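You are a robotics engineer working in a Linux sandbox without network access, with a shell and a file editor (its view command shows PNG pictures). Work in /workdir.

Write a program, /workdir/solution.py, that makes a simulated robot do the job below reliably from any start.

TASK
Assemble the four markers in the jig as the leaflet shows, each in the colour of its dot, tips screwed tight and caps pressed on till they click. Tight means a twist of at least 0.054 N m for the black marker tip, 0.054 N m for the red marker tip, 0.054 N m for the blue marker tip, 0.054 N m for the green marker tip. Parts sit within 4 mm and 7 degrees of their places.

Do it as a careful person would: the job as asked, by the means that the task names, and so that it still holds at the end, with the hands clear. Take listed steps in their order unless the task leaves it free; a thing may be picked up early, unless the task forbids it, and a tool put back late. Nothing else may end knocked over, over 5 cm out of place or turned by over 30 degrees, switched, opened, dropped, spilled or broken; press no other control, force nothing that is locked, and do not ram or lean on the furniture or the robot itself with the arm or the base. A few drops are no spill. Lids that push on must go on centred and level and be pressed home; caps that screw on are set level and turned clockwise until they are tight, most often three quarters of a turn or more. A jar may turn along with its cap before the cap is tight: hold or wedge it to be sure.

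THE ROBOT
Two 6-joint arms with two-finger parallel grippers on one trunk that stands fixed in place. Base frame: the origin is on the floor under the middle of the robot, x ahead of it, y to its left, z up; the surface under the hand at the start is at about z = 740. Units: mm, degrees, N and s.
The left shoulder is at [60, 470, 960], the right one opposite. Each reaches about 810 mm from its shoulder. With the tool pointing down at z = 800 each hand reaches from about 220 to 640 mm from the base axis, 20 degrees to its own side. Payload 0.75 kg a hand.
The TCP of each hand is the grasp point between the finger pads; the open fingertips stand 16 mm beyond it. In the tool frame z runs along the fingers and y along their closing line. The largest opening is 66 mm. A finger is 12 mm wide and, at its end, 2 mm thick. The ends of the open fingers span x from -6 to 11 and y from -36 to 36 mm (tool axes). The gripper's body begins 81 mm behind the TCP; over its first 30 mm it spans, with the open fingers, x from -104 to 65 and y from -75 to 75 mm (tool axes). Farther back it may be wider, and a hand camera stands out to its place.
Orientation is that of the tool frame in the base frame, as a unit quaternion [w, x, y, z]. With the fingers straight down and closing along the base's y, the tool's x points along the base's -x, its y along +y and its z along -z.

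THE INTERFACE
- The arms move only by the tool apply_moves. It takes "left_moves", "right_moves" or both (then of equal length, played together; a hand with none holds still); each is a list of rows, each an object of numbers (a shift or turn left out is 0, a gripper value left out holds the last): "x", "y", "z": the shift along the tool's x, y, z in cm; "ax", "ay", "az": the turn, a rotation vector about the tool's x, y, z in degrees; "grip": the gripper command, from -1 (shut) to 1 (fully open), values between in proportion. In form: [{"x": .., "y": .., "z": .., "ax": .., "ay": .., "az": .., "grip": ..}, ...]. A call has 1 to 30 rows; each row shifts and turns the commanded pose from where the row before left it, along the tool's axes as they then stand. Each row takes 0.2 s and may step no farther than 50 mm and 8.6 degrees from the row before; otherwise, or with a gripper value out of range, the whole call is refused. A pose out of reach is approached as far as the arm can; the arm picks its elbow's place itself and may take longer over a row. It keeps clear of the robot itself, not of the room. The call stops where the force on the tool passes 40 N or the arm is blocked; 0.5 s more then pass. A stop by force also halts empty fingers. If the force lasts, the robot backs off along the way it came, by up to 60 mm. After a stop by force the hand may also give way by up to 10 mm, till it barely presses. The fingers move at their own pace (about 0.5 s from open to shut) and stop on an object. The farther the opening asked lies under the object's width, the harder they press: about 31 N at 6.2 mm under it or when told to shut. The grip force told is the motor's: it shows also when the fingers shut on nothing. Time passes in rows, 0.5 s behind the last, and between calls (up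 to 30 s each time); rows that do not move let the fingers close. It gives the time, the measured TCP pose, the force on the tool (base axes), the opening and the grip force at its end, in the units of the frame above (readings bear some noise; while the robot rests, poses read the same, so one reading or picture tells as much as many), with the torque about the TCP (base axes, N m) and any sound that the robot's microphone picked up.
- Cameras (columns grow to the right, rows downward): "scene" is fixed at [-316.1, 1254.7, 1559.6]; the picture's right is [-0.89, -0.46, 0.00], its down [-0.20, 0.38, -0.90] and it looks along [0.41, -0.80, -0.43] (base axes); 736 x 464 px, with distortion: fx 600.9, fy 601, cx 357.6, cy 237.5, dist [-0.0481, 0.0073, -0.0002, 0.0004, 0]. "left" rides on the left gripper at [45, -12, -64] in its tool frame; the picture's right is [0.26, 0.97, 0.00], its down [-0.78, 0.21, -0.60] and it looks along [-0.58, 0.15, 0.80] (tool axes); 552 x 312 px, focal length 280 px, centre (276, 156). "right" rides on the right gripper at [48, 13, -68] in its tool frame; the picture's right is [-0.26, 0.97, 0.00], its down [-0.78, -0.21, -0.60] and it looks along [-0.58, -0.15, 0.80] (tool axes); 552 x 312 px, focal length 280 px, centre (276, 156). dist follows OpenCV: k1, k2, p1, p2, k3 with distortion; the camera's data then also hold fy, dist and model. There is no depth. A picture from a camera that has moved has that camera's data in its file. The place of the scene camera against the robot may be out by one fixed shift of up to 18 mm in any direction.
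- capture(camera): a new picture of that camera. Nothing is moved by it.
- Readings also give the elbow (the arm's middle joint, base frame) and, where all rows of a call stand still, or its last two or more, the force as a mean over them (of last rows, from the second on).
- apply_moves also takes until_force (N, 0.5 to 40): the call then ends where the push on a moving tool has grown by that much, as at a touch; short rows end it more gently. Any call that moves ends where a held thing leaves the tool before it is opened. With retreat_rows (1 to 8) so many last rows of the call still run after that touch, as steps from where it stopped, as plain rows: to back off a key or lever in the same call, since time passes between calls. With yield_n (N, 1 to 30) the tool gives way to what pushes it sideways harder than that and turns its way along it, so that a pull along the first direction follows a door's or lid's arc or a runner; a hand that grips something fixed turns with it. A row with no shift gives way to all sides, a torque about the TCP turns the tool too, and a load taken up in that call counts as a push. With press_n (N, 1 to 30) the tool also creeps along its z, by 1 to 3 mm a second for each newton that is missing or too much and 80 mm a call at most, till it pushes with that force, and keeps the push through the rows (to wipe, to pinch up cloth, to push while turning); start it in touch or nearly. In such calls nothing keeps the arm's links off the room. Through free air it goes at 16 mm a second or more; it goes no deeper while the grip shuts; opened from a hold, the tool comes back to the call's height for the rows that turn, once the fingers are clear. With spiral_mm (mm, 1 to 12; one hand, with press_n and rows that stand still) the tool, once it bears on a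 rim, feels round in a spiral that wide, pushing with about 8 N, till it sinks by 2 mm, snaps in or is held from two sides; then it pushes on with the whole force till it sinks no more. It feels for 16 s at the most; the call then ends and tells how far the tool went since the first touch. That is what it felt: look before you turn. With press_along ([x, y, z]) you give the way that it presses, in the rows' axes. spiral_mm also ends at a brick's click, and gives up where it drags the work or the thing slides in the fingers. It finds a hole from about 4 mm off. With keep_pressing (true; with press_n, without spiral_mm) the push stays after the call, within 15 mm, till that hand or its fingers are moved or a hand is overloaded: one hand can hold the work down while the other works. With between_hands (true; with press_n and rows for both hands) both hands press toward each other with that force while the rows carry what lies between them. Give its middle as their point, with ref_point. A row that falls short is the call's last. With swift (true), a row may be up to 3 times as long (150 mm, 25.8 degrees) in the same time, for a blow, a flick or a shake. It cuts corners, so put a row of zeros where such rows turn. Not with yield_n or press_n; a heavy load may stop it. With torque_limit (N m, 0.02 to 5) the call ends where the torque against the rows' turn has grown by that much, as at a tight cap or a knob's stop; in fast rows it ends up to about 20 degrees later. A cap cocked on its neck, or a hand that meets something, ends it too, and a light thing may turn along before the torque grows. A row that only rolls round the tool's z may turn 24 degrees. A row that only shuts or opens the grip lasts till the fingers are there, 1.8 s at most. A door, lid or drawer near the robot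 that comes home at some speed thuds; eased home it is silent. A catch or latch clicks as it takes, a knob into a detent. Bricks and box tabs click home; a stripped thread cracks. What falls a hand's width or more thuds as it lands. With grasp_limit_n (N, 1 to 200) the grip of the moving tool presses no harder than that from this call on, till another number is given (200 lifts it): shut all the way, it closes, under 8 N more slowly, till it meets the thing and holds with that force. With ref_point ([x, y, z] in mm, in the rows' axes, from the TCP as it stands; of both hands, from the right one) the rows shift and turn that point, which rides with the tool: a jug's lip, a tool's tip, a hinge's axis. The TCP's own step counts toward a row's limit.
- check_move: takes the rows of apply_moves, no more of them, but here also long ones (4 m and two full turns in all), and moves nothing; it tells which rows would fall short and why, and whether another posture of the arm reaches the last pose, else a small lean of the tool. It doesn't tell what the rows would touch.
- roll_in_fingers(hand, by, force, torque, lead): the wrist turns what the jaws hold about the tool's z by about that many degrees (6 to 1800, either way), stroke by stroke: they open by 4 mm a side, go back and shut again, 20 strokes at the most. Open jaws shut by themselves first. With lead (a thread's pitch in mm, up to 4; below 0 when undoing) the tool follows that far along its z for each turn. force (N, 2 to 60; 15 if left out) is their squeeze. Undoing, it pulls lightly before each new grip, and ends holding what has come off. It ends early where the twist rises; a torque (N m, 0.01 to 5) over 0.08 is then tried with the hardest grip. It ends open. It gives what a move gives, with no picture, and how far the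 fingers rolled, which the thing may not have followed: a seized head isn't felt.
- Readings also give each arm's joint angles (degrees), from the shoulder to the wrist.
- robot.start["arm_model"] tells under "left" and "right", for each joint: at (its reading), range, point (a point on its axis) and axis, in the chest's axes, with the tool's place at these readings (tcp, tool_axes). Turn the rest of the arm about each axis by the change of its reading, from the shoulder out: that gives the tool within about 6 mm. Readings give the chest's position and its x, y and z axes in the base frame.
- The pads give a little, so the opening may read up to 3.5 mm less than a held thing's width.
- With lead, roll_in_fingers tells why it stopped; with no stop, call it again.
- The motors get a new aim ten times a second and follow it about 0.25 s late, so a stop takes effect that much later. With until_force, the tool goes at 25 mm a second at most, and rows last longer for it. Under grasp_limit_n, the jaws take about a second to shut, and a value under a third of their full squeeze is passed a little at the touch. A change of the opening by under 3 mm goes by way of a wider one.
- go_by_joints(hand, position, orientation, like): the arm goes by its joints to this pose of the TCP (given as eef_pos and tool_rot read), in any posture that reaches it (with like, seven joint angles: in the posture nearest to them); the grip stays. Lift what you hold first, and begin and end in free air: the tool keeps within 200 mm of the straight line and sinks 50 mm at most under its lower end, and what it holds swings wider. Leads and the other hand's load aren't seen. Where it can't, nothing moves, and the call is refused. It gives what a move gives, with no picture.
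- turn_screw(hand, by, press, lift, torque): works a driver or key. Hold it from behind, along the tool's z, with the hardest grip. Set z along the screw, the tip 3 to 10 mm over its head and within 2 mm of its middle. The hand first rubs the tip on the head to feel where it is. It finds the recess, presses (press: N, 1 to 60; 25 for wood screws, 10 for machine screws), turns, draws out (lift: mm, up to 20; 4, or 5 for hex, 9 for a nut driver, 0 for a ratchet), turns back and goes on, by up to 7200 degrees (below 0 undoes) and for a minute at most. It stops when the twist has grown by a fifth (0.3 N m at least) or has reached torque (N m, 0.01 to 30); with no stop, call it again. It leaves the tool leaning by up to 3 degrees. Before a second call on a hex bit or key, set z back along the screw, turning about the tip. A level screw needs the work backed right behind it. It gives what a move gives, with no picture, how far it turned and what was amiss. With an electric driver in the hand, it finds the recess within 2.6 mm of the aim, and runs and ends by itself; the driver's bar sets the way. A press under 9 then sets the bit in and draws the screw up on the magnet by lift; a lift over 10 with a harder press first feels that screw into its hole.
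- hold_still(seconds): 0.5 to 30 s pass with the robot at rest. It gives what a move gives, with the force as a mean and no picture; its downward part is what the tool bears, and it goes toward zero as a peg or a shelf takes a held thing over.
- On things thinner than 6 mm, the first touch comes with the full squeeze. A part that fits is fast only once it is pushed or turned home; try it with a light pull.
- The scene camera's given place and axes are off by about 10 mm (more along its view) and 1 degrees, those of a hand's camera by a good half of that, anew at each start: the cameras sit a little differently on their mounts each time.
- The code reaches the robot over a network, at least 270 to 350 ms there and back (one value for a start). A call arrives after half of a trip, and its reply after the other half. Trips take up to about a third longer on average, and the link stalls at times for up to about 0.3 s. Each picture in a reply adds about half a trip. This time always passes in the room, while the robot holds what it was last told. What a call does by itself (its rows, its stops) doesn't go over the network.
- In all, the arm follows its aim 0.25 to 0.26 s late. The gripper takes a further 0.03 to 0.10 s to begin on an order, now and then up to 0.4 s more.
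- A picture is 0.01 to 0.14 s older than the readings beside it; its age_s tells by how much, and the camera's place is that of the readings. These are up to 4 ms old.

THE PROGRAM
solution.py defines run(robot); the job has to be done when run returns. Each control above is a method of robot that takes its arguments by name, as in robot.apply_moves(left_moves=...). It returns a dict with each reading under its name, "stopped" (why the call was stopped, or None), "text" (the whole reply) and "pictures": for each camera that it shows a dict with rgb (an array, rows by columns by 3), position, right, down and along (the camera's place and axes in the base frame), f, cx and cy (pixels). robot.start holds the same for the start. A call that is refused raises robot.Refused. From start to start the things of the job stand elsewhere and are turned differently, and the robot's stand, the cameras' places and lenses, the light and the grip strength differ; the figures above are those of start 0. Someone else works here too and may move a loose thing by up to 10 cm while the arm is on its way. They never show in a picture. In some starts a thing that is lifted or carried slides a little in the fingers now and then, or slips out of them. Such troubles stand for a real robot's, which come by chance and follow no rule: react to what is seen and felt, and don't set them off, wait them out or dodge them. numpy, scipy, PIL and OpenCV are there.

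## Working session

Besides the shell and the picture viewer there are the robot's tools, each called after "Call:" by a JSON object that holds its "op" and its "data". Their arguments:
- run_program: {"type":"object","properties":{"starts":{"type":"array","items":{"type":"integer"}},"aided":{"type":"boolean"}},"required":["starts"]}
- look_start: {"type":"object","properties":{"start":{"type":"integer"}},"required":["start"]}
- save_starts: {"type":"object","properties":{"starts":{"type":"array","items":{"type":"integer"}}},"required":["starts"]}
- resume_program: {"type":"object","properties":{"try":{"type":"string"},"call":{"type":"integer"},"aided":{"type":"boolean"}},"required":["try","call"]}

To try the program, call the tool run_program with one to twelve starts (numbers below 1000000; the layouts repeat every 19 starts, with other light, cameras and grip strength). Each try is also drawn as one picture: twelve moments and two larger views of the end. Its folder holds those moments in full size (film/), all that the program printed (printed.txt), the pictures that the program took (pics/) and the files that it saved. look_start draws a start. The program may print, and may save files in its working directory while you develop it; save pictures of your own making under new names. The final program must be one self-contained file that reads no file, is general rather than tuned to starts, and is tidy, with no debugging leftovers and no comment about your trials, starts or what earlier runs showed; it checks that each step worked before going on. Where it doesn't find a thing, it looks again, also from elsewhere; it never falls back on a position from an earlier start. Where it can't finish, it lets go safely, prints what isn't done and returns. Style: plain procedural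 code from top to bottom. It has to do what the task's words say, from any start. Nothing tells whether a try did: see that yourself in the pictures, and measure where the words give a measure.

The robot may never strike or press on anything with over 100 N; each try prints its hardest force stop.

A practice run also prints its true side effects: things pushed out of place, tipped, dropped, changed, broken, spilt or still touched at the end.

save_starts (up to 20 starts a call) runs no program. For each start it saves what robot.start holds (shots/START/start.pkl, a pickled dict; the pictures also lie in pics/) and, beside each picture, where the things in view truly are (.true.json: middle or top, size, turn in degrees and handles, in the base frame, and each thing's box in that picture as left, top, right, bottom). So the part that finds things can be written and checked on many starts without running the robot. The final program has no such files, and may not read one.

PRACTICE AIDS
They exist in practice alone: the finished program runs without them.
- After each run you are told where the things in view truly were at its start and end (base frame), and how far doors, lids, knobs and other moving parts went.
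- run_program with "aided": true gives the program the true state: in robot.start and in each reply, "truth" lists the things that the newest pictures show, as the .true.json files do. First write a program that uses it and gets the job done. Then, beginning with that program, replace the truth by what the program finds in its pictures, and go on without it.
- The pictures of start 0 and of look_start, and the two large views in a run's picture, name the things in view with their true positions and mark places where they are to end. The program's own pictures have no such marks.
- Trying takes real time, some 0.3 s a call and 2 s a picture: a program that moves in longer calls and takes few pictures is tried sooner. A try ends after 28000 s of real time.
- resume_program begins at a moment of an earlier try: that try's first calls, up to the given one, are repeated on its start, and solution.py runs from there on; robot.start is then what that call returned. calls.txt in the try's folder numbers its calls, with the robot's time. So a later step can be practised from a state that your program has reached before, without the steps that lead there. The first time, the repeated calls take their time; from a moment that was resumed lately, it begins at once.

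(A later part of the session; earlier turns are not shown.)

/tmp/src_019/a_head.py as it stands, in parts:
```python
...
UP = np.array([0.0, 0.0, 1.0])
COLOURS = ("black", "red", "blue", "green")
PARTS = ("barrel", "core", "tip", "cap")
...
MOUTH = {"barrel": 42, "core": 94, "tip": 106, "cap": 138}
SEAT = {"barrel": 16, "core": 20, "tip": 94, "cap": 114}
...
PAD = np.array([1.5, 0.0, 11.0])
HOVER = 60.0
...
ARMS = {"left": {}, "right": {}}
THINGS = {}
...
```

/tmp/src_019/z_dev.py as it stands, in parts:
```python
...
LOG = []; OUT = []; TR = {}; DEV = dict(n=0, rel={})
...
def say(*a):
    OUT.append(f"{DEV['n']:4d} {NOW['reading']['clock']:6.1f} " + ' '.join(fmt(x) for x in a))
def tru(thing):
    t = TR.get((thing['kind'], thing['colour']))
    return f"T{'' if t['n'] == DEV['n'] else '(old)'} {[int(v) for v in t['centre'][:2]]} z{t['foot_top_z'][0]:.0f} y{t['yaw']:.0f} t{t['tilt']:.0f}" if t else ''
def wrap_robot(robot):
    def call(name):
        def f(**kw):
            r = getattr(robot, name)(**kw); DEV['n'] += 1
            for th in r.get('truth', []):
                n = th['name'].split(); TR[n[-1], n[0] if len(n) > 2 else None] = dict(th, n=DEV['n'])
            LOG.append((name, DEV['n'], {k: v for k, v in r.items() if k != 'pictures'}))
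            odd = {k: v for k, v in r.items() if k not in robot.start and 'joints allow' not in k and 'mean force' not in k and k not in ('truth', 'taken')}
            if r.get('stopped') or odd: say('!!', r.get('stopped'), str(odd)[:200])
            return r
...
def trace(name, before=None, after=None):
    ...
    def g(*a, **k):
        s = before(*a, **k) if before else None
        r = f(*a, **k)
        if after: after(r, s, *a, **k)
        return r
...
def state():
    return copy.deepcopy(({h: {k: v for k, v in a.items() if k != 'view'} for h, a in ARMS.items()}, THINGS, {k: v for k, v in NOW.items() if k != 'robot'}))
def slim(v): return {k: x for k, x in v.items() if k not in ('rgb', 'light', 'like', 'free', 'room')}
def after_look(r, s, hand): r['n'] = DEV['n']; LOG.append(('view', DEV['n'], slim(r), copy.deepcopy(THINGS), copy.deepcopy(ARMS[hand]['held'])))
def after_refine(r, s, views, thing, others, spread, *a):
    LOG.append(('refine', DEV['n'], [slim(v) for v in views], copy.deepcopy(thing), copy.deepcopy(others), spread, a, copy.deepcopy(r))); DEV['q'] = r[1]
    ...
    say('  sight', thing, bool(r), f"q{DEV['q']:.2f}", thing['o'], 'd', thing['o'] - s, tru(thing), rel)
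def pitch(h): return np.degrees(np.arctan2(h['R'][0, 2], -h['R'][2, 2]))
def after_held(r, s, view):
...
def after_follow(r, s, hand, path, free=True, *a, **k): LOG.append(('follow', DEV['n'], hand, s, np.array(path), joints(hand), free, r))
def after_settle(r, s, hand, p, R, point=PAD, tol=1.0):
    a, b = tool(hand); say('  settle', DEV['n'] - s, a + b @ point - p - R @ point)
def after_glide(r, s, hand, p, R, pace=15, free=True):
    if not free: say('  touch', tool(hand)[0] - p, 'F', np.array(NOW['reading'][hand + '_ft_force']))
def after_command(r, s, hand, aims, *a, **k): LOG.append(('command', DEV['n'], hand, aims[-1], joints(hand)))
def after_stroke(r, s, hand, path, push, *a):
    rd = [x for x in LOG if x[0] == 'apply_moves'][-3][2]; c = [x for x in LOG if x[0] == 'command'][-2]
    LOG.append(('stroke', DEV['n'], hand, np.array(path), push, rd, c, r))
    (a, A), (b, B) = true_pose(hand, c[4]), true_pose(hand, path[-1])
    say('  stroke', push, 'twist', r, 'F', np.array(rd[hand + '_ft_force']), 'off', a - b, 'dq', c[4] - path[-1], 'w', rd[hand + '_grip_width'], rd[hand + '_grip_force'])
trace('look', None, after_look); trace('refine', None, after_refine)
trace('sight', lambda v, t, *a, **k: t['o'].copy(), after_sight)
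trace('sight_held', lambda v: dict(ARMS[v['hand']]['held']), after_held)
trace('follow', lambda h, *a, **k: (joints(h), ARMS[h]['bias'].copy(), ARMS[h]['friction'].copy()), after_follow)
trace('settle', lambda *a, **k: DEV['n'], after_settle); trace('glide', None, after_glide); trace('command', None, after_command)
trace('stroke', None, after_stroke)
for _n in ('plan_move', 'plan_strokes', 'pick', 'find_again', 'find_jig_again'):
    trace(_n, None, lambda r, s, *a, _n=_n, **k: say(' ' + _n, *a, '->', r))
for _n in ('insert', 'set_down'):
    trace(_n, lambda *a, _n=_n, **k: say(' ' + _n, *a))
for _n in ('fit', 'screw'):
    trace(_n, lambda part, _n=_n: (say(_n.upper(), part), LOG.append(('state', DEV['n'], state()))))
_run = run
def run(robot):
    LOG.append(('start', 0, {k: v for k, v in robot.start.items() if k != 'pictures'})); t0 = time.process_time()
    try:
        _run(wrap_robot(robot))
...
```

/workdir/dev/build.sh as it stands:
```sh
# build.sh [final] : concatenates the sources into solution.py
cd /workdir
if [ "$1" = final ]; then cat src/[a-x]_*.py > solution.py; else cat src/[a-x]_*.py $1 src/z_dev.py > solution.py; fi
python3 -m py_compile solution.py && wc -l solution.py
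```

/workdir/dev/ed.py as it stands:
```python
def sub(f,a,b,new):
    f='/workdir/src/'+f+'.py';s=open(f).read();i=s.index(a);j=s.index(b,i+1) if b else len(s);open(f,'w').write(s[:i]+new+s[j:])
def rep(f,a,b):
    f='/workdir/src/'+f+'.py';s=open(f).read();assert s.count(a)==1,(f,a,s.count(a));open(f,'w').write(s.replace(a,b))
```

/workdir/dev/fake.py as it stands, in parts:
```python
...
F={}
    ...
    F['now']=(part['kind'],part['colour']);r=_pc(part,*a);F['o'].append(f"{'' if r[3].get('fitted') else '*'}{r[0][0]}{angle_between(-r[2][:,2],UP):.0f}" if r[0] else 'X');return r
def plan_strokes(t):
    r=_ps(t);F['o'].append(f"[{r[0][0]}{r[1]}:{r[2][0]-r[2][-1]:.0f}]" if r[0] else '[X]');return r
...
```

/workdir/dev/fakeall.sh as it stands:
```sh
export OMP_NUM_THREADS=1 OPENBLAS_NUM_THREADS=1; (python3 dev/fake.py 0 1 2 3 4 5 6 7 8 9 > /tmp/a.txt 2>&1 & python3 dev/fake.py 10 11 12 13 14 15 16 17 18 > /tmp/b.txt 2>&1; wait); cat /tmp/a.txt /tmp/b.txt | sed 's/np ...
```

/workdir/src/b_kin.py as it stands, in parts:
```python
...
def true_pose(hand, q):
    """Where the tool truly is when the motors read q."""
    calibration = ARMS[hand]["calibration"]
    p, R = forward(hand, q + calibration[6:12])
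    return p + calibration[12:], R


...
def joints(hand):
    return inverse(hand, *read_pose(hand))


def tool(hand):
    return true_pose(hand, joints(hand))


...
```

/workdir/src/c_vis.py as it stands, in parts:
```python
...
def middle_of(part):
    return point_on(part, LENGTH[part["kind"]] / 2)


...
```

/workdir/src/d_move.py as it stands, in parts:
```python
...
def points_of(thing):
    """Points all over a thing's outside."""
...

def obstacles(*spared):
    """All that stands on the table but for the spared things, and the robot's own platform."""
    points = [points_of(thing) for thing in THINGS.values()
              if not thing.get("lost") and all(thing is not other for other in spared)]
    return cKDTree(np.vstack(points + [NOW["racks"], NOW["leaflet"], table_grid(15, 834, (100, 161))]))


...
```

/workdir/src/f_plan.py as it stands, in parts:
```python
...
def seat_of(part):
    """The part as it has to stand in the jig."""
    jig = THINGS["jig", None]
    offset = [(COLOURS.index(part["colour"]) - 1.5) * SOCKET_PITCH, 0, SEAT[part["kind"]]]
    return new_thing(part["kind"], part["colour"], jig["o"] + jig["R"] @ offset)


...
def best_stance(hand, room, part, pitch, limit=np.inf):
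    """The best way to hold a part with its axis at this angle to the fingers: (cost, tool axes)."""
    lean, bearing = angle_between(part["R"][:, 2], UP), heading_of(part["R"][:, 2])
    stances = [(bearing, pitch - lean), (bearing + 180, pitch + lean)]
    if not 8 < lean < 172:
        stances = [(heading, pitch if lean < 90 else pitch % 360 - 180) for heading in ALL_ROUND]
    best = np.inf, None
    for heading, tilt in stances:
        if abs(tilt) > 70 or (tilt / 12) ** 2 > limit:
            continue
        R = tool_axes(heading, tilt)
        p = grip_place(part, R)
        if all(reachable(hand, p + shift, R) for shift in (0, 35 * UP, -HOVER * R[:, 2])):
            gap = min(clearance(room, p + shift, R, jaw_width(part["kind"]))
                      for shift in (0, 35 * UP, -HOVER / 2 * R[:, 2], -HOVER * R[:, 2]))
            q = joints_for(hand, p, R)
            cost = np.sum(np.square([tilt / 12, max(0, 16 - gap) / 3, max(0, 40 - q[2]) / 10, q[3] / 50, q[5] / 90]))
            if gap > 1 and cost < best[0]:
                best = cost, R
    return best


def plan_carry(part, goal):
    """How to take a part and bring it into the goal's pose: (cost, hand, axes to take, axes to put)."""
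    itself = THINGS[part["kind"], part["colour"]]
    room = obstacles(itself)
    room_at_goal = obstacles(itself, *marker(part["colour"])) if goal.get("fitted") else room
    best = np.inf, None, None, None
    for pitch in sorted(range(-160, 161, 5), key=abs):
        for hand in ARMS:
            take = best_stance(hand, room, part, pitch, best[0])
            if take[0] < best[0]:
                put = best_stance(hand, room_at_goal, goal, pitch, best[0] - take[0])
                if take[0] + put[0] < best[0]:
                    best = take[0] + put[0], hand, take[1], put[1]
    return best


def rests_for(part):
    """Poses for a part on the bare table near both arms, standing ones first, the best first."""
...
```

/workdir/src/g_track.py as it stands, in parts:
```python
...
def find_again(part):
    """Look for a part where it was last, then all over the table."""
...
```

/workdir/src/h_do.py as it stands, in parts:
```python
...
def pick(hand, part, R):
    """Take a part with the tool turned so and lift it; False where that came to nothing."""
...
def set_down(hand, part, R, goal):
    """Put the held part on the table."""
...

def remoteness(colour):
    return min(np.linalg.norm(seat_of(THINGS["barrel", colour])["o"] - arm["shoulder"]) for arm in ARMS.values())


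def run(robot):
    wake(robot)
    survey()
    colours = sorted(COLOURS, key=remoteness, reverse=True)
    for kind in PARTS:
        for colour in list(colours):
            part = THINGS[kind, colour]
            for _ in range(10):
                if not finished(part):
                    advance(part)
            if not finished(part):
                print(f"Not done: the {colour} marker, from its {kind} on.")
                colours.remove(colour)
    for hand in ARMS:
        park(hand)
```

```bash
cd /workdir; python3 - <<'E'
exec(open('/workdir/dev/ed.py').read())
rep('f_plan','''    best = np.inf, None
    for heading, tilt in stances:''','''    rise = UP * (MOUTH[part["kind"]] - SEAT[part["kind"]] + 22 if part.get("fitted") else 35)
    best = np.inf, None
    for heading, tilt in stances:''')
rep('f_plan','(0, 35 * UP, -HOVER * R[:, 2])','(0, rise, -HOVER * R[:, 2])')
rep('f_plan','(0, 35 * UP, -HOVER / 2','(0, rise, -HOVER / 2')
rep('f_plan','def plan_carry(part, goal):','def plan_carry(part, goal, coming=()):')
rep('f_plan','room = obstacles(itself)\n','room = obstacles(itself, coming=coming)\n')
sub('d_move','def obstacles','    return cKDTree','''def obstacles(*spared, coming=()):
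    """All that is or will be on the table but for the spared things, and the robot's own platform."""
    points = [points_of(thing) for thing in (*THINGS.values(), *coming)
              if not thing.get("lost") and all(thing is not other for other in spared)]
''')
rep('h_do','''def remoteness(colour):''','''def fetch_early(part):
    """Bring a part to the front if the markers will stand in the way of taking it."""
    markers = [seat_of(THINGS[kind, colour]) for kind in PARTS[:PARTS.index(part["kind"]) + 1] for colour in COLOURS]
    for rest in rests_for(part)[0][:1]:
        cost, hand, take, put = plan_carry(part, rest)
        if cost + 8 < plan_carry(part, rest, markers)[0] and pick(hand, part, take):
            set_down(hand, part, put, rest)


def remoteness(colour):''')
rep('h_do','''    colours = sorted(''','''    for key in product(PARTS, COLOURS):
        if not THINGS[key]["lost"] or find_again(THINGS[key]):
            fetch_early(THINGS[key])
    colours = sorted(''')
f='/workdir/dev/fake.py';s=open(f).read()
s=s.replace("def plan_strokes(t):","""_fe=fetch_early
def fetch_early(part):
    F['now']=(part['kind'],part['colour']);n=F['n'];_fe(part)
    if F['n']>n: F['o'].append('EARLY-'+'-'.join(F['now']))
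def plan_strokes(t):""")
open(f,'w').write(s)
E
time sh dev/fakeall.sh
```

```text
0 cpu 8 t 1034 calls 399 pics 133 ((16.7), ('tip', 'green')) l5 r15 *l0 r0 r0 l10 l25 *l0 r0 *l0 r0 r15 [l15:150] r5 [r0:310] r0 [r0:310] r0 [r0:310] r20 r5 r0 r0 0 []
1 cpu 8 t 1046 calls 400 pics 133 ((15.3), ('core', 'green')) l5 l20 l0 l0 l10 l25 l0 l0 r15 [l15:150] r5 [r0:310] l10 [l0:310] *r0 l0 [l0:310] r20 r5 *r0 l0 *r0 l0 0 []
2 cpu 8 t 1052 calls 404 pics 134 ((15.3), ('cap', 'blue')) l5 l5 l20 l10 l10 l0 l0 l0 *r10 l5 [l10:140] *r0 l0 [l0:310] r30 [l0:310] r15 [l0:310] *r0 l10 l10 l20 r35 0 []
3 cpu 8 t 1028 calls 396 pics 133 ((14.1), ('barrel', 'green')) EARLY-cap-black l15 l5 l30 l0 l20 l5 *l0 r0 l0 r5 [r10:150] r20 [l0:310] r0 [r0:310] *r0 l0 [l0:310] r10 r25 r0 l0 0 []
4 cpu 11 t 1131 calls 448 pics 144 ((11.1), ('cap', 'black')) EARLY-cap-black l30 l15 l0 l5 l35 l15 l0 l0 r25 [r40:100] r30 [l25:110] l5 [l0:310] l0 [l0:310] r25 r35 *r0 l0 *r0 l0 0 []
5 cpu 10 t 1202 calls 463 pics 147 ((15.6), ('tip', 'red')) l25 l10 *l0 r0 l0 l25 l15 *l0 r5 l0 r15 [r25:110] *r0 l10 [l20:130] r10 [r0:310] *r15 l0 [l0:310] r25 l20 r5 *r0 l0 0 []
6 cpu 8 t 993 calls 386 pics 131 ((14.2), ('tip', 'black')) EARLY-cap-blue l10 l0 l25 r20 l15 l0 l30 *l0 r0 r10 [r20:130] r25 [l0:310] r0 [r0:310] r0 [r0:310] r15 r30 r0 r0 0 []
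7 cpu 9 t 1008 calls 389 pics 131 ((14.0), ('tip', 'red')) l10 l0 l25 l35 l10 l5 l30 l0 r10 [r10:130] r20 [l0:310] r10 [r0:310] *r25 l0 [l0:310] r10 r25 r0 *r0 l0 0 []
8 cpu 9 t 1002 calls 387 pics 131 ((10.0), ('tip', 'black')) l10 l5 l25 *l0 r0 l15 l0 l30 *l0 r0 r10 [r20:130] l15 [l0:310] r0 [r0:310] r35 [r0:310] r15 l25 r0 r0 0 []
9 cpu 10 t 1147 calls 444 pics 142 ((11.7), ('cap', 'blue')) l15 l30 l15 l0 l20 l30 l5 l0 r25 [l25:110] r10 [r15:120] *r5 l5 [l0:310] *r0 l0 [l0:310] l35 r10 l10 *r10 l0 0 []
10 cpu 25 t 1300 calls 555 pics 165 ((16.3), ('core', 'green')) r45 l35 l25 l15 *l0 r45 *l0 r30 l30 l20 r45 [r50:40] r25 [r45:100] r10 [r15:120] r0 [r0:310] r45 r30 r10 r0 0 []
11 cpu 10 t 1310 calls 512 pics 157 ((12.2), ('tip', 'black')) l25 l15 r30 *l10 r0 l30 l20 *l0 r15 *l0 r0 r30 [l40:90] *r0 l15 [l30:110] r15 [r25:120] r0 [r0:310] l30 *r20 l20 r15 r5 0 []
12 cpu 8 t 990 calls 386 pics 131 ((10.5), ('tip', 'black')) l10 l0 l25 *l0 r0 l15 l0 l30 *l0 r0 r25 [r20:130] r25 [l0:310] r20 [r0:310] r10 [r0:310] r15 r30 r0 r0 0 []
13 cpu 8 t 1039 calls 398 pics 133 ((15.2), ('tip', 'red')) l30 l20 r25 *l0 r0 l10 l25 *l0 r0 *l0 r0 r15 [l15:150] r10 [r0:310] r0 [r0:310] r0 [r0:310] r20 r5 r0 r0 0 []
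14 cpu 8 t 1016 calls 392 pics 131 ((13.6), ('cap', 'red')) l10 l0 r15 *l0 r0 l15 l0 l30 *l0 r0 r10 [r20:130] r25 [l0:310] r15 [r0:310] r0 [r0:310] r15 l25 r0 r0 0 []
15 cpu 8 t 1005 calls 389 pics 131 ((11.2), ('tip', 'red')) EARLY-cap-blue l10 l0 l25 r0 l15 l0 l30 *l0 r0 r20 [r20:130] r25 [l0:310] r0 [r0:310] r0 [r0:310] r15 l25 r0 r10 0 []
16 cpu 7 t 946 calls 372 pics 127 ((14.8), ('core', 'black')) l25 l20 l15 l15 l25 l20 l20 l15 r20 [r35:110] r5 [r0:310] r0 [r0:310] r0 [r0:310] r20 r5 r0 r0 0 []
17 cpu 7 t 915 calls 354 pics 123 ((12.4), ('cap', 'black')) l10 l0 l25 l5 l10 l0 l30 l0 r0 [r0:310] r15 [l0:310] r15 [r0:310] *r0 l0 [l0:310] r10 r15 r0 l25 0 []
18 cpu 8 t 976 calls 377 pics 128 ((14.2), ('tip', 'black')) l10 l10 l25 r30 l15 l0 l30 *l0 r0 r10 [r20:130] r25 [l0:310] r0 [r0:310] r15 [r0:310] r15 r30 r10 r0 0 []
real	1m29.314s
user	2m54.619s
sys	0m0.483s
```

```bash
cd /workdir; python3 - <<'E'
exec(open('/workdir/dev/ed.py').read())
rep('z_dev',"k not in ('truth', 'taken')","k not in ('truth', 'taken', 'stops so far') and 'stopped in' not in k")
sub('z_dev','def after_refine','def pitch(','''def after_fit(r, s, views, guesses, others, spread):
    LOG.append(('fit', DEV['n'], [slim(v) for v in views], copy.deepcopy(guesses[0]), copy.deepcopy(others), spread, (), copy.deepcopy(r))); DEV['q'] = r[1]
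def after_sight(r, s, view, thing, *a, **k):
    rel = ''; c = thing['colour']
    b, t = TR.get(('barrel', c)), TR.get(('tip', c))
    if thing['kind'] == 'tip' and thing.get('fitted') and b and t and b['n'] == t['n'] == DEV['n']:
        d = b['yaw'] - t['yaw']; d0, last, turned = DEV['rel'].get(c, (d, 0, 0)) if thing['turned'] else (d, 0, 0)
        last += (d - d0 - last + 30) % 360 - 30; DEV['rel'][c] = d0, last, thing['turned']
        rel = f"rel {last:.0f}/{thing['turned']:.0f} barrel y{b['yaw']:.0f} z{b['foot_top_z'][0]:.0f}"
    say('  sight', thing, bool(r), f"q{DEV['q']:.2f}", thing['o'], 'd', thing['o'] - s, tru(thing), rel)
''')
sub('z_dev','def after_settle','def after_glide','''def after_settle(r, s, hand, p, R, point=PAD, tol=1.0):
    a, b = tool(hand); say('  settle', r, DEV['n'] - s, a + b @ point - p - R @ point)
''')
sub('z_dev','def after_stroke','_run = run','''def after_stroke(r, s, hand, path, push, *a):
    C = [x for x in LOG if x[0] == 'command' and x[1] > s]
    if not C: return say('  stroke missed')
    c = C[0]; rd = [x for x in LOG if x[0] == 'apply_moves' and x[1] == c[1]][0][2]
    LOG.append(('stroke', DEV['n'], hand, np.array(path), push, rd, c, r))
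    (a, A), (b, B) = true_pose(hand, c[4]), true_pose(hand, path[-1])
    say('  stroke', r, push * rd[hand + '_grip_force'], 'twist', float(np.dot(rd[hand + '_moment'], A[:, 2]) / A[2, 2]), 'F', np.array(rd[hand + '_ft_force']), 'off', a - b, 'w', rd[hand + '_grip_width'], rd[hand + '_grip_force'])
trace('look', None, after_look); trace('best_fit', None, after_fit)
trace('sight', lambda v, t, *a, **k: t['o'].copy(), after_sight)
trace('sight_held', lambda v: dict(ARMS[v['hand']]['held']), after_held)
trace('follow', lambda h, *a, **k: joints(h), after_follow)
trace('settle', lambda *a, **k: DEV['n'], after_settle); trace('glide', None, after_glide); trace('command', None, after_command)
trace('stroke', lambda *a, **k: DEV['n'], after_stroke)
for _n in ('plan_move', 'plan_strokes', 'pick', 'find_again', 'enter', 'press'):
    trace(_n, None, lambda r, s, *a, _n=_n, **k: say(' ' + _n, *a, '->', r))
trace('inspect', lambda p, g: g['o'].copy(), lambda r, s, p, g: say(' inspect', p, s, '->', r, 'mid', middle_of(p), 'axis', p['R'][:, 2], p.get('fitted'), tru(p)))
for _n in ('insert', 'set_down', 'put_aside', 'look_around', 'press_home', 'screw'):
    trace(_n, lambda *a, _n=_n, **k: say(' ' + _n, *a))
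trace('advance', lambda part: (say('ADVANCE', part), LOG.append(('state', DEV['n'], state()))))
trace('survey', None, lambda r, s: LOG.append(('state', DEV['n'], state())))
''')
E
cat > dev/s.py <<'E'
# compact summary of a batch
import sys,glob,re,os,numpy as np
for d in sorted(sum([glob.glob(f'/workdir/runs/{p}*') for p in sys.argv[1].split(',')],[])):
    if not os.path.exists(d+'/out.txt'): print(d,open(d+'/printed.txt').read()[-300:]);continue
    L=open(d+'/out.txt').read().splitlines();rel={};q=[]
    for l in L:
        m=re.search(r'sight (\w+)-tip.* rel (-?\d+)/',l)
        if m: rel[m[1]]=m[2]
        m=re.search(r'(sight|held) (\S+) True q([\d.]+)',l)
        if m: q.append((float(m[3]),m[1]+' '+m[2]+'@'+l.split()[0]))
    S=[int(m[1]) for l in L if (m:=re.search(r'settle True (\d+)',l))]
    n=lambda s:sum(s in l for l in L);last=[l for l in L if re.match(r' *\d+ +\d+\.\d ',l)][-1].split()[:2]
    print(os.path.basename(d),'calls/t',*last,L[-1],'adv',n('ADVANCE'),'snaps',n('-> True') and sum(' press ' in l and 'True' in l for l in L),'rel',*rel.values(),'misses',n('touch')-n(' set_down')-2*sum(' enter' in l and 'True' in l for l in L),f'settle {np.mean(S):.1f}','minq',*sorted(q)[0],open(d+'/printed.txt').read().strip()[-150:])
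    def big(l):
        m=re.search(r' d \[(.*?)\]',l);return m and np.abs(np.array(m[1].split(),float)).max()>(4 if 'held' in l else 5)
    odd=[l for l in L if (' False' in l and 'inspect' not in l) or 'inspect' in l or ('!!' in l and 'snap' not in l) or 'put_aside' in l or 'missed' in l or 'Error' in l or 'DROP' in l or big(l)]
    for l in odd[:int(sys.argv[2]) if len(sys.argv)>2 else 6]: print('     ',re.sub(' +',' ',l)[:170])
E
sh dev/build.sh
```

```text
1447 solution.py
```

Call:
{"op": "run_program", "data": {"starts": [3,10,23,28,30,31], "aided": true}}

```text
start 3: the program ran to its end; ended at 1231 s after 590 calls; force stops 0; side effects: none; picture: runs/021_start3/film.png
truly, at the start (base frame, mm): marker jig middle [450.0, 10.0, 761.0], turned -90.0 degrees; black band barrel middle [591.0, 342.0, 779.0], turned 47.0 degrees; black ink core middle [433.0, 349.0, 789.0], turned -94.0 degrees; red band barrel middle [476.0, 374.0, 779.0], turned -110.0 degrees; red ink core middle [427.0, 245.0, 789.0], turned -94.0 degrees; blue band barrel middle [348.0, 178.0, 779.0], turned 29.0 degrees; blue ink core middle [436.0, 401.0, 789.0], turned -94.0 degrees; green band barrel middle [581.0, 281.0, 779.0], turned -43.0 degrees; green ink core middle [430.0, 297.0, 789.0], turned -94.0 degrees; black marker tip middle [551.0, -379.0, 766.0], turned 30.0 degrees; black marker cap middle [536.0, 37.0, 760.0], turned 141.0 degrees; red marker tip middle [283.0, -275.0, 766.0], turned 48.0 degrees; red marker cap middle [509.0, -425.0, 760.0], turned -19.0 degrees; blue marker tip middle [300.0, -326.0, 766.0], turned 117.0 degrees; blue marker cap middle [286.0, -216.0, 760.0], turned -20.0 degrees; green marker tip middle [350.0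, -170.0, 766.0], turned 40.0 degrees
truly, at the end (base frame, mm): marker jig middle [448.0, 9.0, 761.0], turned -91.0 degrees; black band barrel middle [450.0, 121.0, 795.0], turned 180.0 degrees; red band barrel middle [449.0, 46.0, 795.0], turned 59.0 degrees; blue band barrel middle [448.0, -29.0, 795.0], turned 84.0 degrees; green band barrel middle [446.0, -104.0, 795.0], turned 59.0 degrees; black marker tip middle [450.0, 121.0, 860.0], turned 89.0 degrees; black marker cap middle [450.0, 121.0, 875.0], turned 143.0 degrees; red marker tip middle [449.0, 46.0, 860.0], turned -157.0 degrees; red marker cap middle [449.0, 46.0, 875.0], turned 60.0 degrees; blue marker tip middle [448.0, -29.0, 860.0], turned -39.0 degrees; blue marker cap middle [448.0, -29.0, 875.0], turned -21.0 degrees; green marker tip middle [446.0, -104.0, 860.0], turned -7.0 degrees; green marker cap middle [446.0, -104.0, 875.0], turned 59.0 degrees; barrel rack middle [400.0, 325.0, 749.0], turned -93.0 degrees; tip rack middle [450.0, -295.0, 749.0], turned -90.0 degrees

start 10: the program ran to its end; ended at 1809 s after 887 calls; force stops 0; side effects: none; picture: runs/021_start10/film.png
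truly, at the start (base frame, mm): marker jig middle [522.0, -34.0, 761.0], turned 10.0 degrees; black band barrel middle [311.0, 173.0, 779.0], turned -13.0 degrees; black ink core middle [498.0, 245.0, 789.0], turned -90.0 degrees; red band barrel middle [666.0, 257.0, 779.0], turned 154.0 degrees; red ink core middle [498.0, 141.0, 789.0], turned -90.0 degrees; blue band barrel middle [573.0, 252.0, 779.0], turned 35.0 degrees; blue ink core middle [497.0, 297.0, 789.0], turned -90.0 degrees; green band barrel middle [372.0, 101.0, 779.0], turned -158.0 degrees; green ink core middle [498.0, 193.0, 789.0], turned -90.0 degrees; black marker tip middle [325.0, -412.0, 766.0], turned 164.0 degrees; black marker cap middle [374.0, -315.0, 760.0], turned 28.0 degrees; red marker tip middle [627.0, -304.0, 766.0], turned 104.0 degrees; red marker cap middle [467.0, -235.0, 760.0], turned -163.0 degrees; blue marker tip middle [538.0, -533.0, 766.0], turned -166.0 degrees; blue marker cap middle [544.0, -139.0, 760.0], turned 1.0 degrees; green marker tip middle [530.0, -225.0, 766.0], turned -77.0 degrees
truly, at the end (base frame, mm): marker jig middle [521.0, -34.0, 761.0], turned 10.0 degrees; black band barrel middle [410.0, -53.0, 795.0], turned 100.0 degrees; black ink core middle [410.0, -53.0, 803.0], turned 14.0 degrees; red band barrel middle [484.0, -41.0, 795.0], turned -114.0 degrees; red ink core middle [485.0, -41.0, 803.0], turned -12.0 degrees; blue band barrel middle [559.0, -28.0, 795.0], turned -172.0 degrees; blue ink core middle [559.0, -27.0, 803.0], turned -4.0 degrees; green band barrel middle [632.0, -15.0, 795.0], turned -10.0 degrees; green ink core middle [633.0, -15.0, 803.0], turned 117.0 degrees; black marker tip middle [410.0, -53.0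, 860.0], turned 148.0 degrees; black marker cap middle [410.0, -53.0, 875.0], turned 43.0 degrees; red marker tip middle [484.0, -41.0, 860.0], turned 77.0 degrees; red marker cap middle [484.0, -41.0, 875.0], turned -149.0 degrees; blue marker tip middle [559.0, -27.0, 860.0], turned 132.0 degrees; blue marker cap middle [559.0, -27.0, 875.0], turned 16.0 degrees; green marker tip middle [632.0, -15.0, 860.0], turned -143.0 degrees

start 23: the program ran to its end; ended at 1403 s after 686 calls; force stops 0; side effects: none; picture: runs/021_start23/film.png
truly, at the start (base frame, mm): marker jig middle [507.0, 83.0, 761.0], turned 111.0 degrees; black band barrel middle [619.0, 359.0, 779.0], turned -19.0 degrees; black ink core middle [506.0, 418.0, 789.0], turned -90.0 degrees; red band barrel middle [593.0, 434.0, 779.0], turned -86.0 degrees; red ink core middle [506.0, 314.0, 789.0], turned -90.0 degrees; blue band barrel middle [345.0, 341.0, 779.0], turned -32.0 degrees; blue ink core middle [506.0, 470.0, 789.0], turned -90.0 degrees; green band barrel middle [651.0, 433.0, 779.0], turned 38.0 degrees; green ink core middle [506.0, 366.0, 789.0], turned -90.0 degrees; black marker tip middle [644.0, -333.0, 766.0], turned 87.0 degrees; black marker cap middle [639.0, -30.0, 760.0], turned -53.0 degrees; red marker tip middle [657.0, -386.0, 766.0], turned -86.0 degrees; red marker cap middle [662.0, -170.0, 760.0], turned -55.0 degrees; blue marker tip middle [358.0, -50.0, 766.0], turned -130.0 degrees; blue marker cap middle [327.0, -222.0, 760.0], turned -177.0 degrees; green marker tip middle [348.0, 64.0, 766.0], turned 64.0 degrees
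truly, at the end (base frame, mm): marker jig middle [507.0, 83.0, 761.0], turned 111.0 degrees; black band barrel middle [547.0, -22.0, 795.0], turned 69.0 degrees; red band barrel middle [520.0, 48.0, 795.0], turned 17.0 degrees; blue band barrel middle [493.0, 119.0, 795.0], turned 108.0 degrees; green band barrel middle [466.0, 189.0, 795.0], turned 80.0 degrees; black marker tip middle [547.0, -22.0, 860.0], turned 71.0 degrees; black marker cap middle [547.0, -22.0, 875.0], turned -66.0 degrees; red marker tip middle [520.0, 48.0, 860.0], turned -75.0 degrees; red marker cap middle [520.0, 48.0, 875.0], turned -37.0 degrees; blue marker tip middle [493.0, 119.0, 860.0], turned -140.0 degrees; blue marker cap middle [493.0, 119.0, 875.0], turned -148.0 degrees; green marker tip middle [466.0, 189.0, 860.0], turned -14.0 degrees; green marker cap middle [466.0, 189.0, 875.0], turned -92.0 degrees; barrel rack middle [473.0, 392.0, 749.0], turned -91.0 degrees; tip rack middle [500.0, -245.0, 749.0], turned -90.0 degrees

start 28: the program ran to its end; ended at 2130 s after 998 calls; force stops 4, the hardest at 41 N; side effects: none; picture: runs/021_start28/film.png
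truly, at the start (base frame, mm): marker jig middle [500.0, 60.0, 761.0], turned -90.0 degrees; black band barrel middle [396.0, 88.0, 779.0], turned -44.0 degrees; black ink core middle [497.0, 373.0, 789.0], turned -94.0 degrees; red band barrel middle [670.0, 268.0, 779.0], turned 75.0 degrees; red ink core middle [491.0, 269.0, 789.0], turned -94.0 degrees; blue band barrel middle [583.0, 328.0, 779.0], turned 55.0 degrees; blue ink core middle [501.0, 425.0, 789.0], turned -94.0 degrees; green band barrel middle [429.0, 561.0, 779.0], turned -13.0 degrees; green ink core middle [494.0, 321.0, 789.0], turned -94.0 degrees; black marker tip middle [357.0, -392.0, 766.0], turned 31.0 degrees; black marker cap middle [614.0, -223.0, 760.0], turned 134.0 degrees; red marker tip middle [617.0, -310.0, 766.0], turned -153.0 degrees; red marker cap middle [348.0, -72.0, 760.0], turned -147.0 degrees; blue marker tip middle [702.0, -365.0, 766.0], turned 149.0 degrees; blue marker cap middle [642.0, 74.0, 760.0], turned 6.0 degrees; green marker tip middle [368.0, -135.0, 766.0], turned 85.0 degrees
truly, at the end (base frame, mm): marker jig middle [486.0, 78.0, 761.0], turned -86.0 degrees; black band barrel middle [363.0, 92.0, 779.0], turned 132.0 degrees; red band barrel middle [320.0, -17.0, 766.0], turned -27.0 degrees; blue band barrel middle [488.0, 41.0, 795.0], turned 84.0 degrees; green band barrel middle [493.0, -34.0, 795.0], turned -118.0 degrees; black marker tip middle [363.0, 92.0, 844.0], turned 87.0 degrees; black marker cap middle [614.0, -223.0, 760.0], turned 134.0 degrees; red marker tip middle [351.0, -66.0, 795.0], turned 19.0 degrees; red marker cap middle [348.0, -72.0, 761.0], turned -147.0 degrees; blue marker tip middle [488.0, 41.0, 860.0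], turned 56.0 degrees; blue marker cap middle [488.0, 41.0, 875.0], turned -8.0 degrees; green marker tip middle [493.0, -34.0, 860.0], turned 147.0 degrees; green marker cap middle [493.0, -34.0, 875.0], turned -19.0 degrees; barrel rack middle [464.0, 349.0, 749.0], turned -93.0 degrees; tip rack middle [500.0, -245.0, 749.0], turned -90.0 degrees
Not done: the red marker, from its tip on.
Not done: the black marker, from its tip on.

start 30: the program ran to its end; ended at 1725 s after 841 calls; force stops 0; side effects: none; picture: runs/021_start30/film.png
truly, at the start (base frame, mm): marker jig middle [542.0, -33.0, 761.0], turned -100.0 degrees; black band barrel middle [398.0, -40.0, 779.0], turned 139.0 degrees; black ink core middle [516.0, 280.0, 789.0], turned -91.0 degrees; red band barrel middle [395.0, 400.0, 779.0], turned -91.0 degrees; red ink core middle [514.0, 176.0, 789.0], turned -91.0 degrees; blue band barrel middle [440.0, 100.0, 779.0], turned -112.0 degrees; blue ink core middle [516.0, 332.0, 789.0], turned -91.0 degrees; green band barrel middle [633.0, 240.0, 779.0], turned -144.0 degrees; green ink core middle [515.0, 228.0, 789.0], turned -91.0 degrees; black marker tip middle [383.0, -447.0, 766.0], turned -144.0 degrees; black marker cap middle [651.0, -203.0, 760.0], turned 40.0 degrees; red marker tip middle [659.0, -370.0, 766.0], turned 52.0 degrees; red marker cap middle [361.0, -131.0, 760.0], turned -48.0 degrees; blue marker tip middle [596.0, -299.0, 766.0], turned 138.0 degrees; blue marker cap middle [510.0, -512.0, 760.0], turned 85.0 degrees; green marker tip middle [512.0, -221.0, 766.0], turned 48.0 degrees
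truly, at the end (base frame, mm): marker jig middle [542.0, -33.0, 761.0], turned -100.0 degrees; black band barrel middle [562.0, 78.0, 795.0], turned -60.0 degrees; red band barrel middle [548.0, 4.0, 795.0], turned 26.0 degrees; blue band barrel middle [535.0, -70.0, 795.0], turned -23.0 degrees; green band barrel middle [522.0, -144.0, 795.0], turned -157.0 degrees; black marker tip middle [562.0, 78.0, 860.0], turned -104.0 degrees; black marker cap middle [562.0, 78.0, 875.0], turned 87.0 degrees; red marker tip middle [548.0, 4.0, 860.0], turned 20.0 degrees; red marker cap middle [548.0, 4.0, 875.0], turned -32.0 degrees; blue marker tip middle [535.0, -70.0, 860.0], turned 89.0 degrees; blue marker cap middle [535.0, -70.0, 875.0], turned -173.0 degrees; green marker tip middle [522.0, -144.0, 860.0], turned -129.0 degrees; green marker cap middle [522.0, -144.0, 875.0], turned 120.0 degrees; tip rack middle [500.0, -345.0, 749.0], turned -90.0 degrees; barrel rack middle [484.0, 254.0, 749.0], turned -91.0 degrees

start 31: the program ran to its end; ended at 1495 s after 732 calls; force stops 1, the hardest at 40 N; side effects: none; picture: runs/021_start31/film.png
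truly, at the start (base frame, mm): marker jig middle [450.0, -40.0, 761.0], turned -90.0 degrees; black band barrel middle [538.0, 420.0, 779.0], turned -152.0 degrees; black ink core middle [497.0, 265.0, 789.0], turned -91.0 degrees; red band barrel middle [341.0, 127.0, 779.0], turned -88.0 degrees; red ink core middle [496.0, 161.0, 789.0], turned -91.0 degrees; blue band barrel middle [620.0, 112.0, 779.0], turned 58.0 degrees; blue ink core middle [497.0, 317.0, 789.0], turned -91.0 degrees; green band barrel middle [274.0, 243.0, 779.0], turned -170.0 degrees; green ink core middle [496.0, 213.0, 789.0], turned -91.0 degrees; black marker tip middle [680.0, -399.0, 766.0], turned -38.0 degrees; black marker cap middle [578.0, -178.0, 760.0], turned 128.0 degrees; red marker tip middle [557.0, -25.0, 766.0], turned 86.0 degrees; red marker cap middle [352.0, -299.0, 760.0], turned 148.0 degrees; blue marker tip middle [694.0, -277.0, 766.0], turned 119.0 degrees; blue marker cap middle [286.0, -383.0, 760.0], turned -1.0 degrees; green marker tip middle [347.0, 63.0, 766.0], turned 121.0 degrees
truly, at the end (base frame, mm): marker jig middle [446.0, -37.0, 761.0], turned -91.0 degrees; black band barrel middle [447.0, 76.0, 795.0], turned -134.0 degrees; red band barrel middle [446.0, 0.0, 795.0], turned 81.0 degrees; blue band barrel middle [446.0, -74.0, 795.0], turned 156.0 degrees; green band barrel middle [445.0, -149.0, 795.0], turned 25.0 degrees; black marker tip middle [447.0, 76.0, 860.0], turned -113.0 degrees; black marker cap middle [447.0, 76.0, 875.0], turned 171.0 degrees; red marker tip middle [446.0, 0.0, 860.0], turned 61.0 degrees; red marker cap middle [446.0, 0.0, 875.0], turned 162.0 degrees; blue marker tip middle [446.0, -74.0, 860.0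], turned 65.0 degrees; blue marker cap middle [446.0, -74.0, 875.0], turned 29.0 degrees; green marker tip middle [445.0, -149.0, 860.0], turned 150.0 degrees; green marker cap middle [445.0, -149.0, 875.0], turned 120.0 degrees; tip rack middle [450.0, -345.0, 749.0], turned -90.0 degrees; barrel rack middle [464.0, 240.0, 749.0], turned -90.0 degrees
```

```bash
cd /workdir; python3 dev/s.py 021
```

```text
021_start10 calls/t 886 1803.8 cpu 57 adv 25 snaps 4 rel 900 900 900 899 misses 2 settle 1.0 minq 0.6 held red-tip@640 
       215 474.6 settle False 2 [-22.0 27.2 -9.7]
       219 481.3 settle False 2 [-23.2 26.6 -16.4]
       223 488.1 settle False 2 [-20.3 25.1 5.7]
       224 490.1 enter left red-core <h-45 t25> -> False
       230 500.5 settle False 2 [-20.6 25.7 -12.7]
       234 508.1 settle False 2 [-21.7 26.5 -14.9]
021_start23 calls/t 685 1398.5 cpu 35 adv 24 snaps 4 rel 901 900 899 900 misses 2 settle 1.1 minq 0.55 sight green-core@209 
       544 1102.7 sight black-cap False q0.05 [304.6 4.7 739.9] d [0.0 0.0 0.0] T [362, 74] z740 y-53 t0 
       545 1105.6 pick right black-cap <h60 t25> -> False
       561 1155.0 inspect black-cap [304.6 4.7 739.9] -> True mid [361.9 73.1 759.3] axis [0.0 0.0 1.0] False T [362, 74] z740 y-53 t0
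021_start28 calls/t 997 2124.1 cpu 57 adv 41 snaps 2 rel 901 900 894 901 misses 8 settle 1.1 minq 0.56 held black-tip@900 Not done: the red marker, from its tip on.
Not done: the black marker, from its tip on.
       98 202.2 enter left red-barrel <h-45 t15> -> False
       258 504.1 enter right blue-tip <h45 t20> -> False
       341 673.3 !! stopped in row 18 (left hand): the held thing left the tool; the commanded pose is now the measured one {}
       342 680.2 stroke False [1.4 1.4 -11.2] twist 0.00556 F [11.8 -8.6 2.7] off [6.9 28.5 -41.7] w 0 24.9
       349 696.3 settle False 3 [0.7 -0.3 8.8]
       367 729.1 !! stopped in row 1 (left hand): the held thing left the tool; the commanded pose is now the measured one {}
021_start3 calls/t 589 1225.2 cpu 28 adv 22 snaps 4 rel 901 901 899 899 misses 1 settle 1.1 minq 0.46 sight green-core@219 
021_start30 calls/t 840 1719.9 cpu 39 adv 29 snaps 4 rel 899 900 900 900 misses 7 settle 1.1 minq 0.55 sight green-tip@644 
       51 116.8 settle False 2 [2.0 -1.7 7.0]
       124 247.4 enter right blue-barrel <h45 t30> -> False
       686 1388.8 !! stopped in row 18 (right hand): the held thing left the tool; the commanded pose is now the measured one {}
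       687 1394.4 stroke False [-1.0 1.4 -9.3] twist -0.0433 F [-3.2 -2.3 0.7] off [8.1 -13.8 -8.0] w 0 20.7
       694 1412.2 settle False 2 [1.0 0.9 10.9]
       779 1591.6 sight blue-cap False q0.03 [516.5 -509.8 740.0] d [0.0 0.0 0.0] T [547, -478] z740 y83 t0 
021_start31 calls/t 731 1489.8 cpu 32 adv 28 snaps 4 rel 900 900 900 900 misses 3 settle 1.4 minq 0.6 sight blue-tip@491 
       108 225.9 settle False 3 [2.9 -3.9 6.1]
       420 862.5 !! stopped in row 14 (left hand): the force on the tool passed its limit at 40 N (the readings are from after the stop); the commanded pose is now the measured
       421 867.3 stroke False [1.2 1.2 -9.7] twist 0.0276 F [2.5 -4.8 -2.6] off [2.0 -9.0 -3.7] w 0 21.6
       427 881.9 settle False 2 [0.9 -0.6 7.6]
       461 952.2 sight blue-barrel True q0.75 [457.2 -69.9 756.0] d [-0.6 6.9 -0.1] T [450, -72] z756 y31 t0 
       555 1149.2 !! stopped in row 18 (right hand): the held thing left the tool; the commanded pose is now the measured one {}
```

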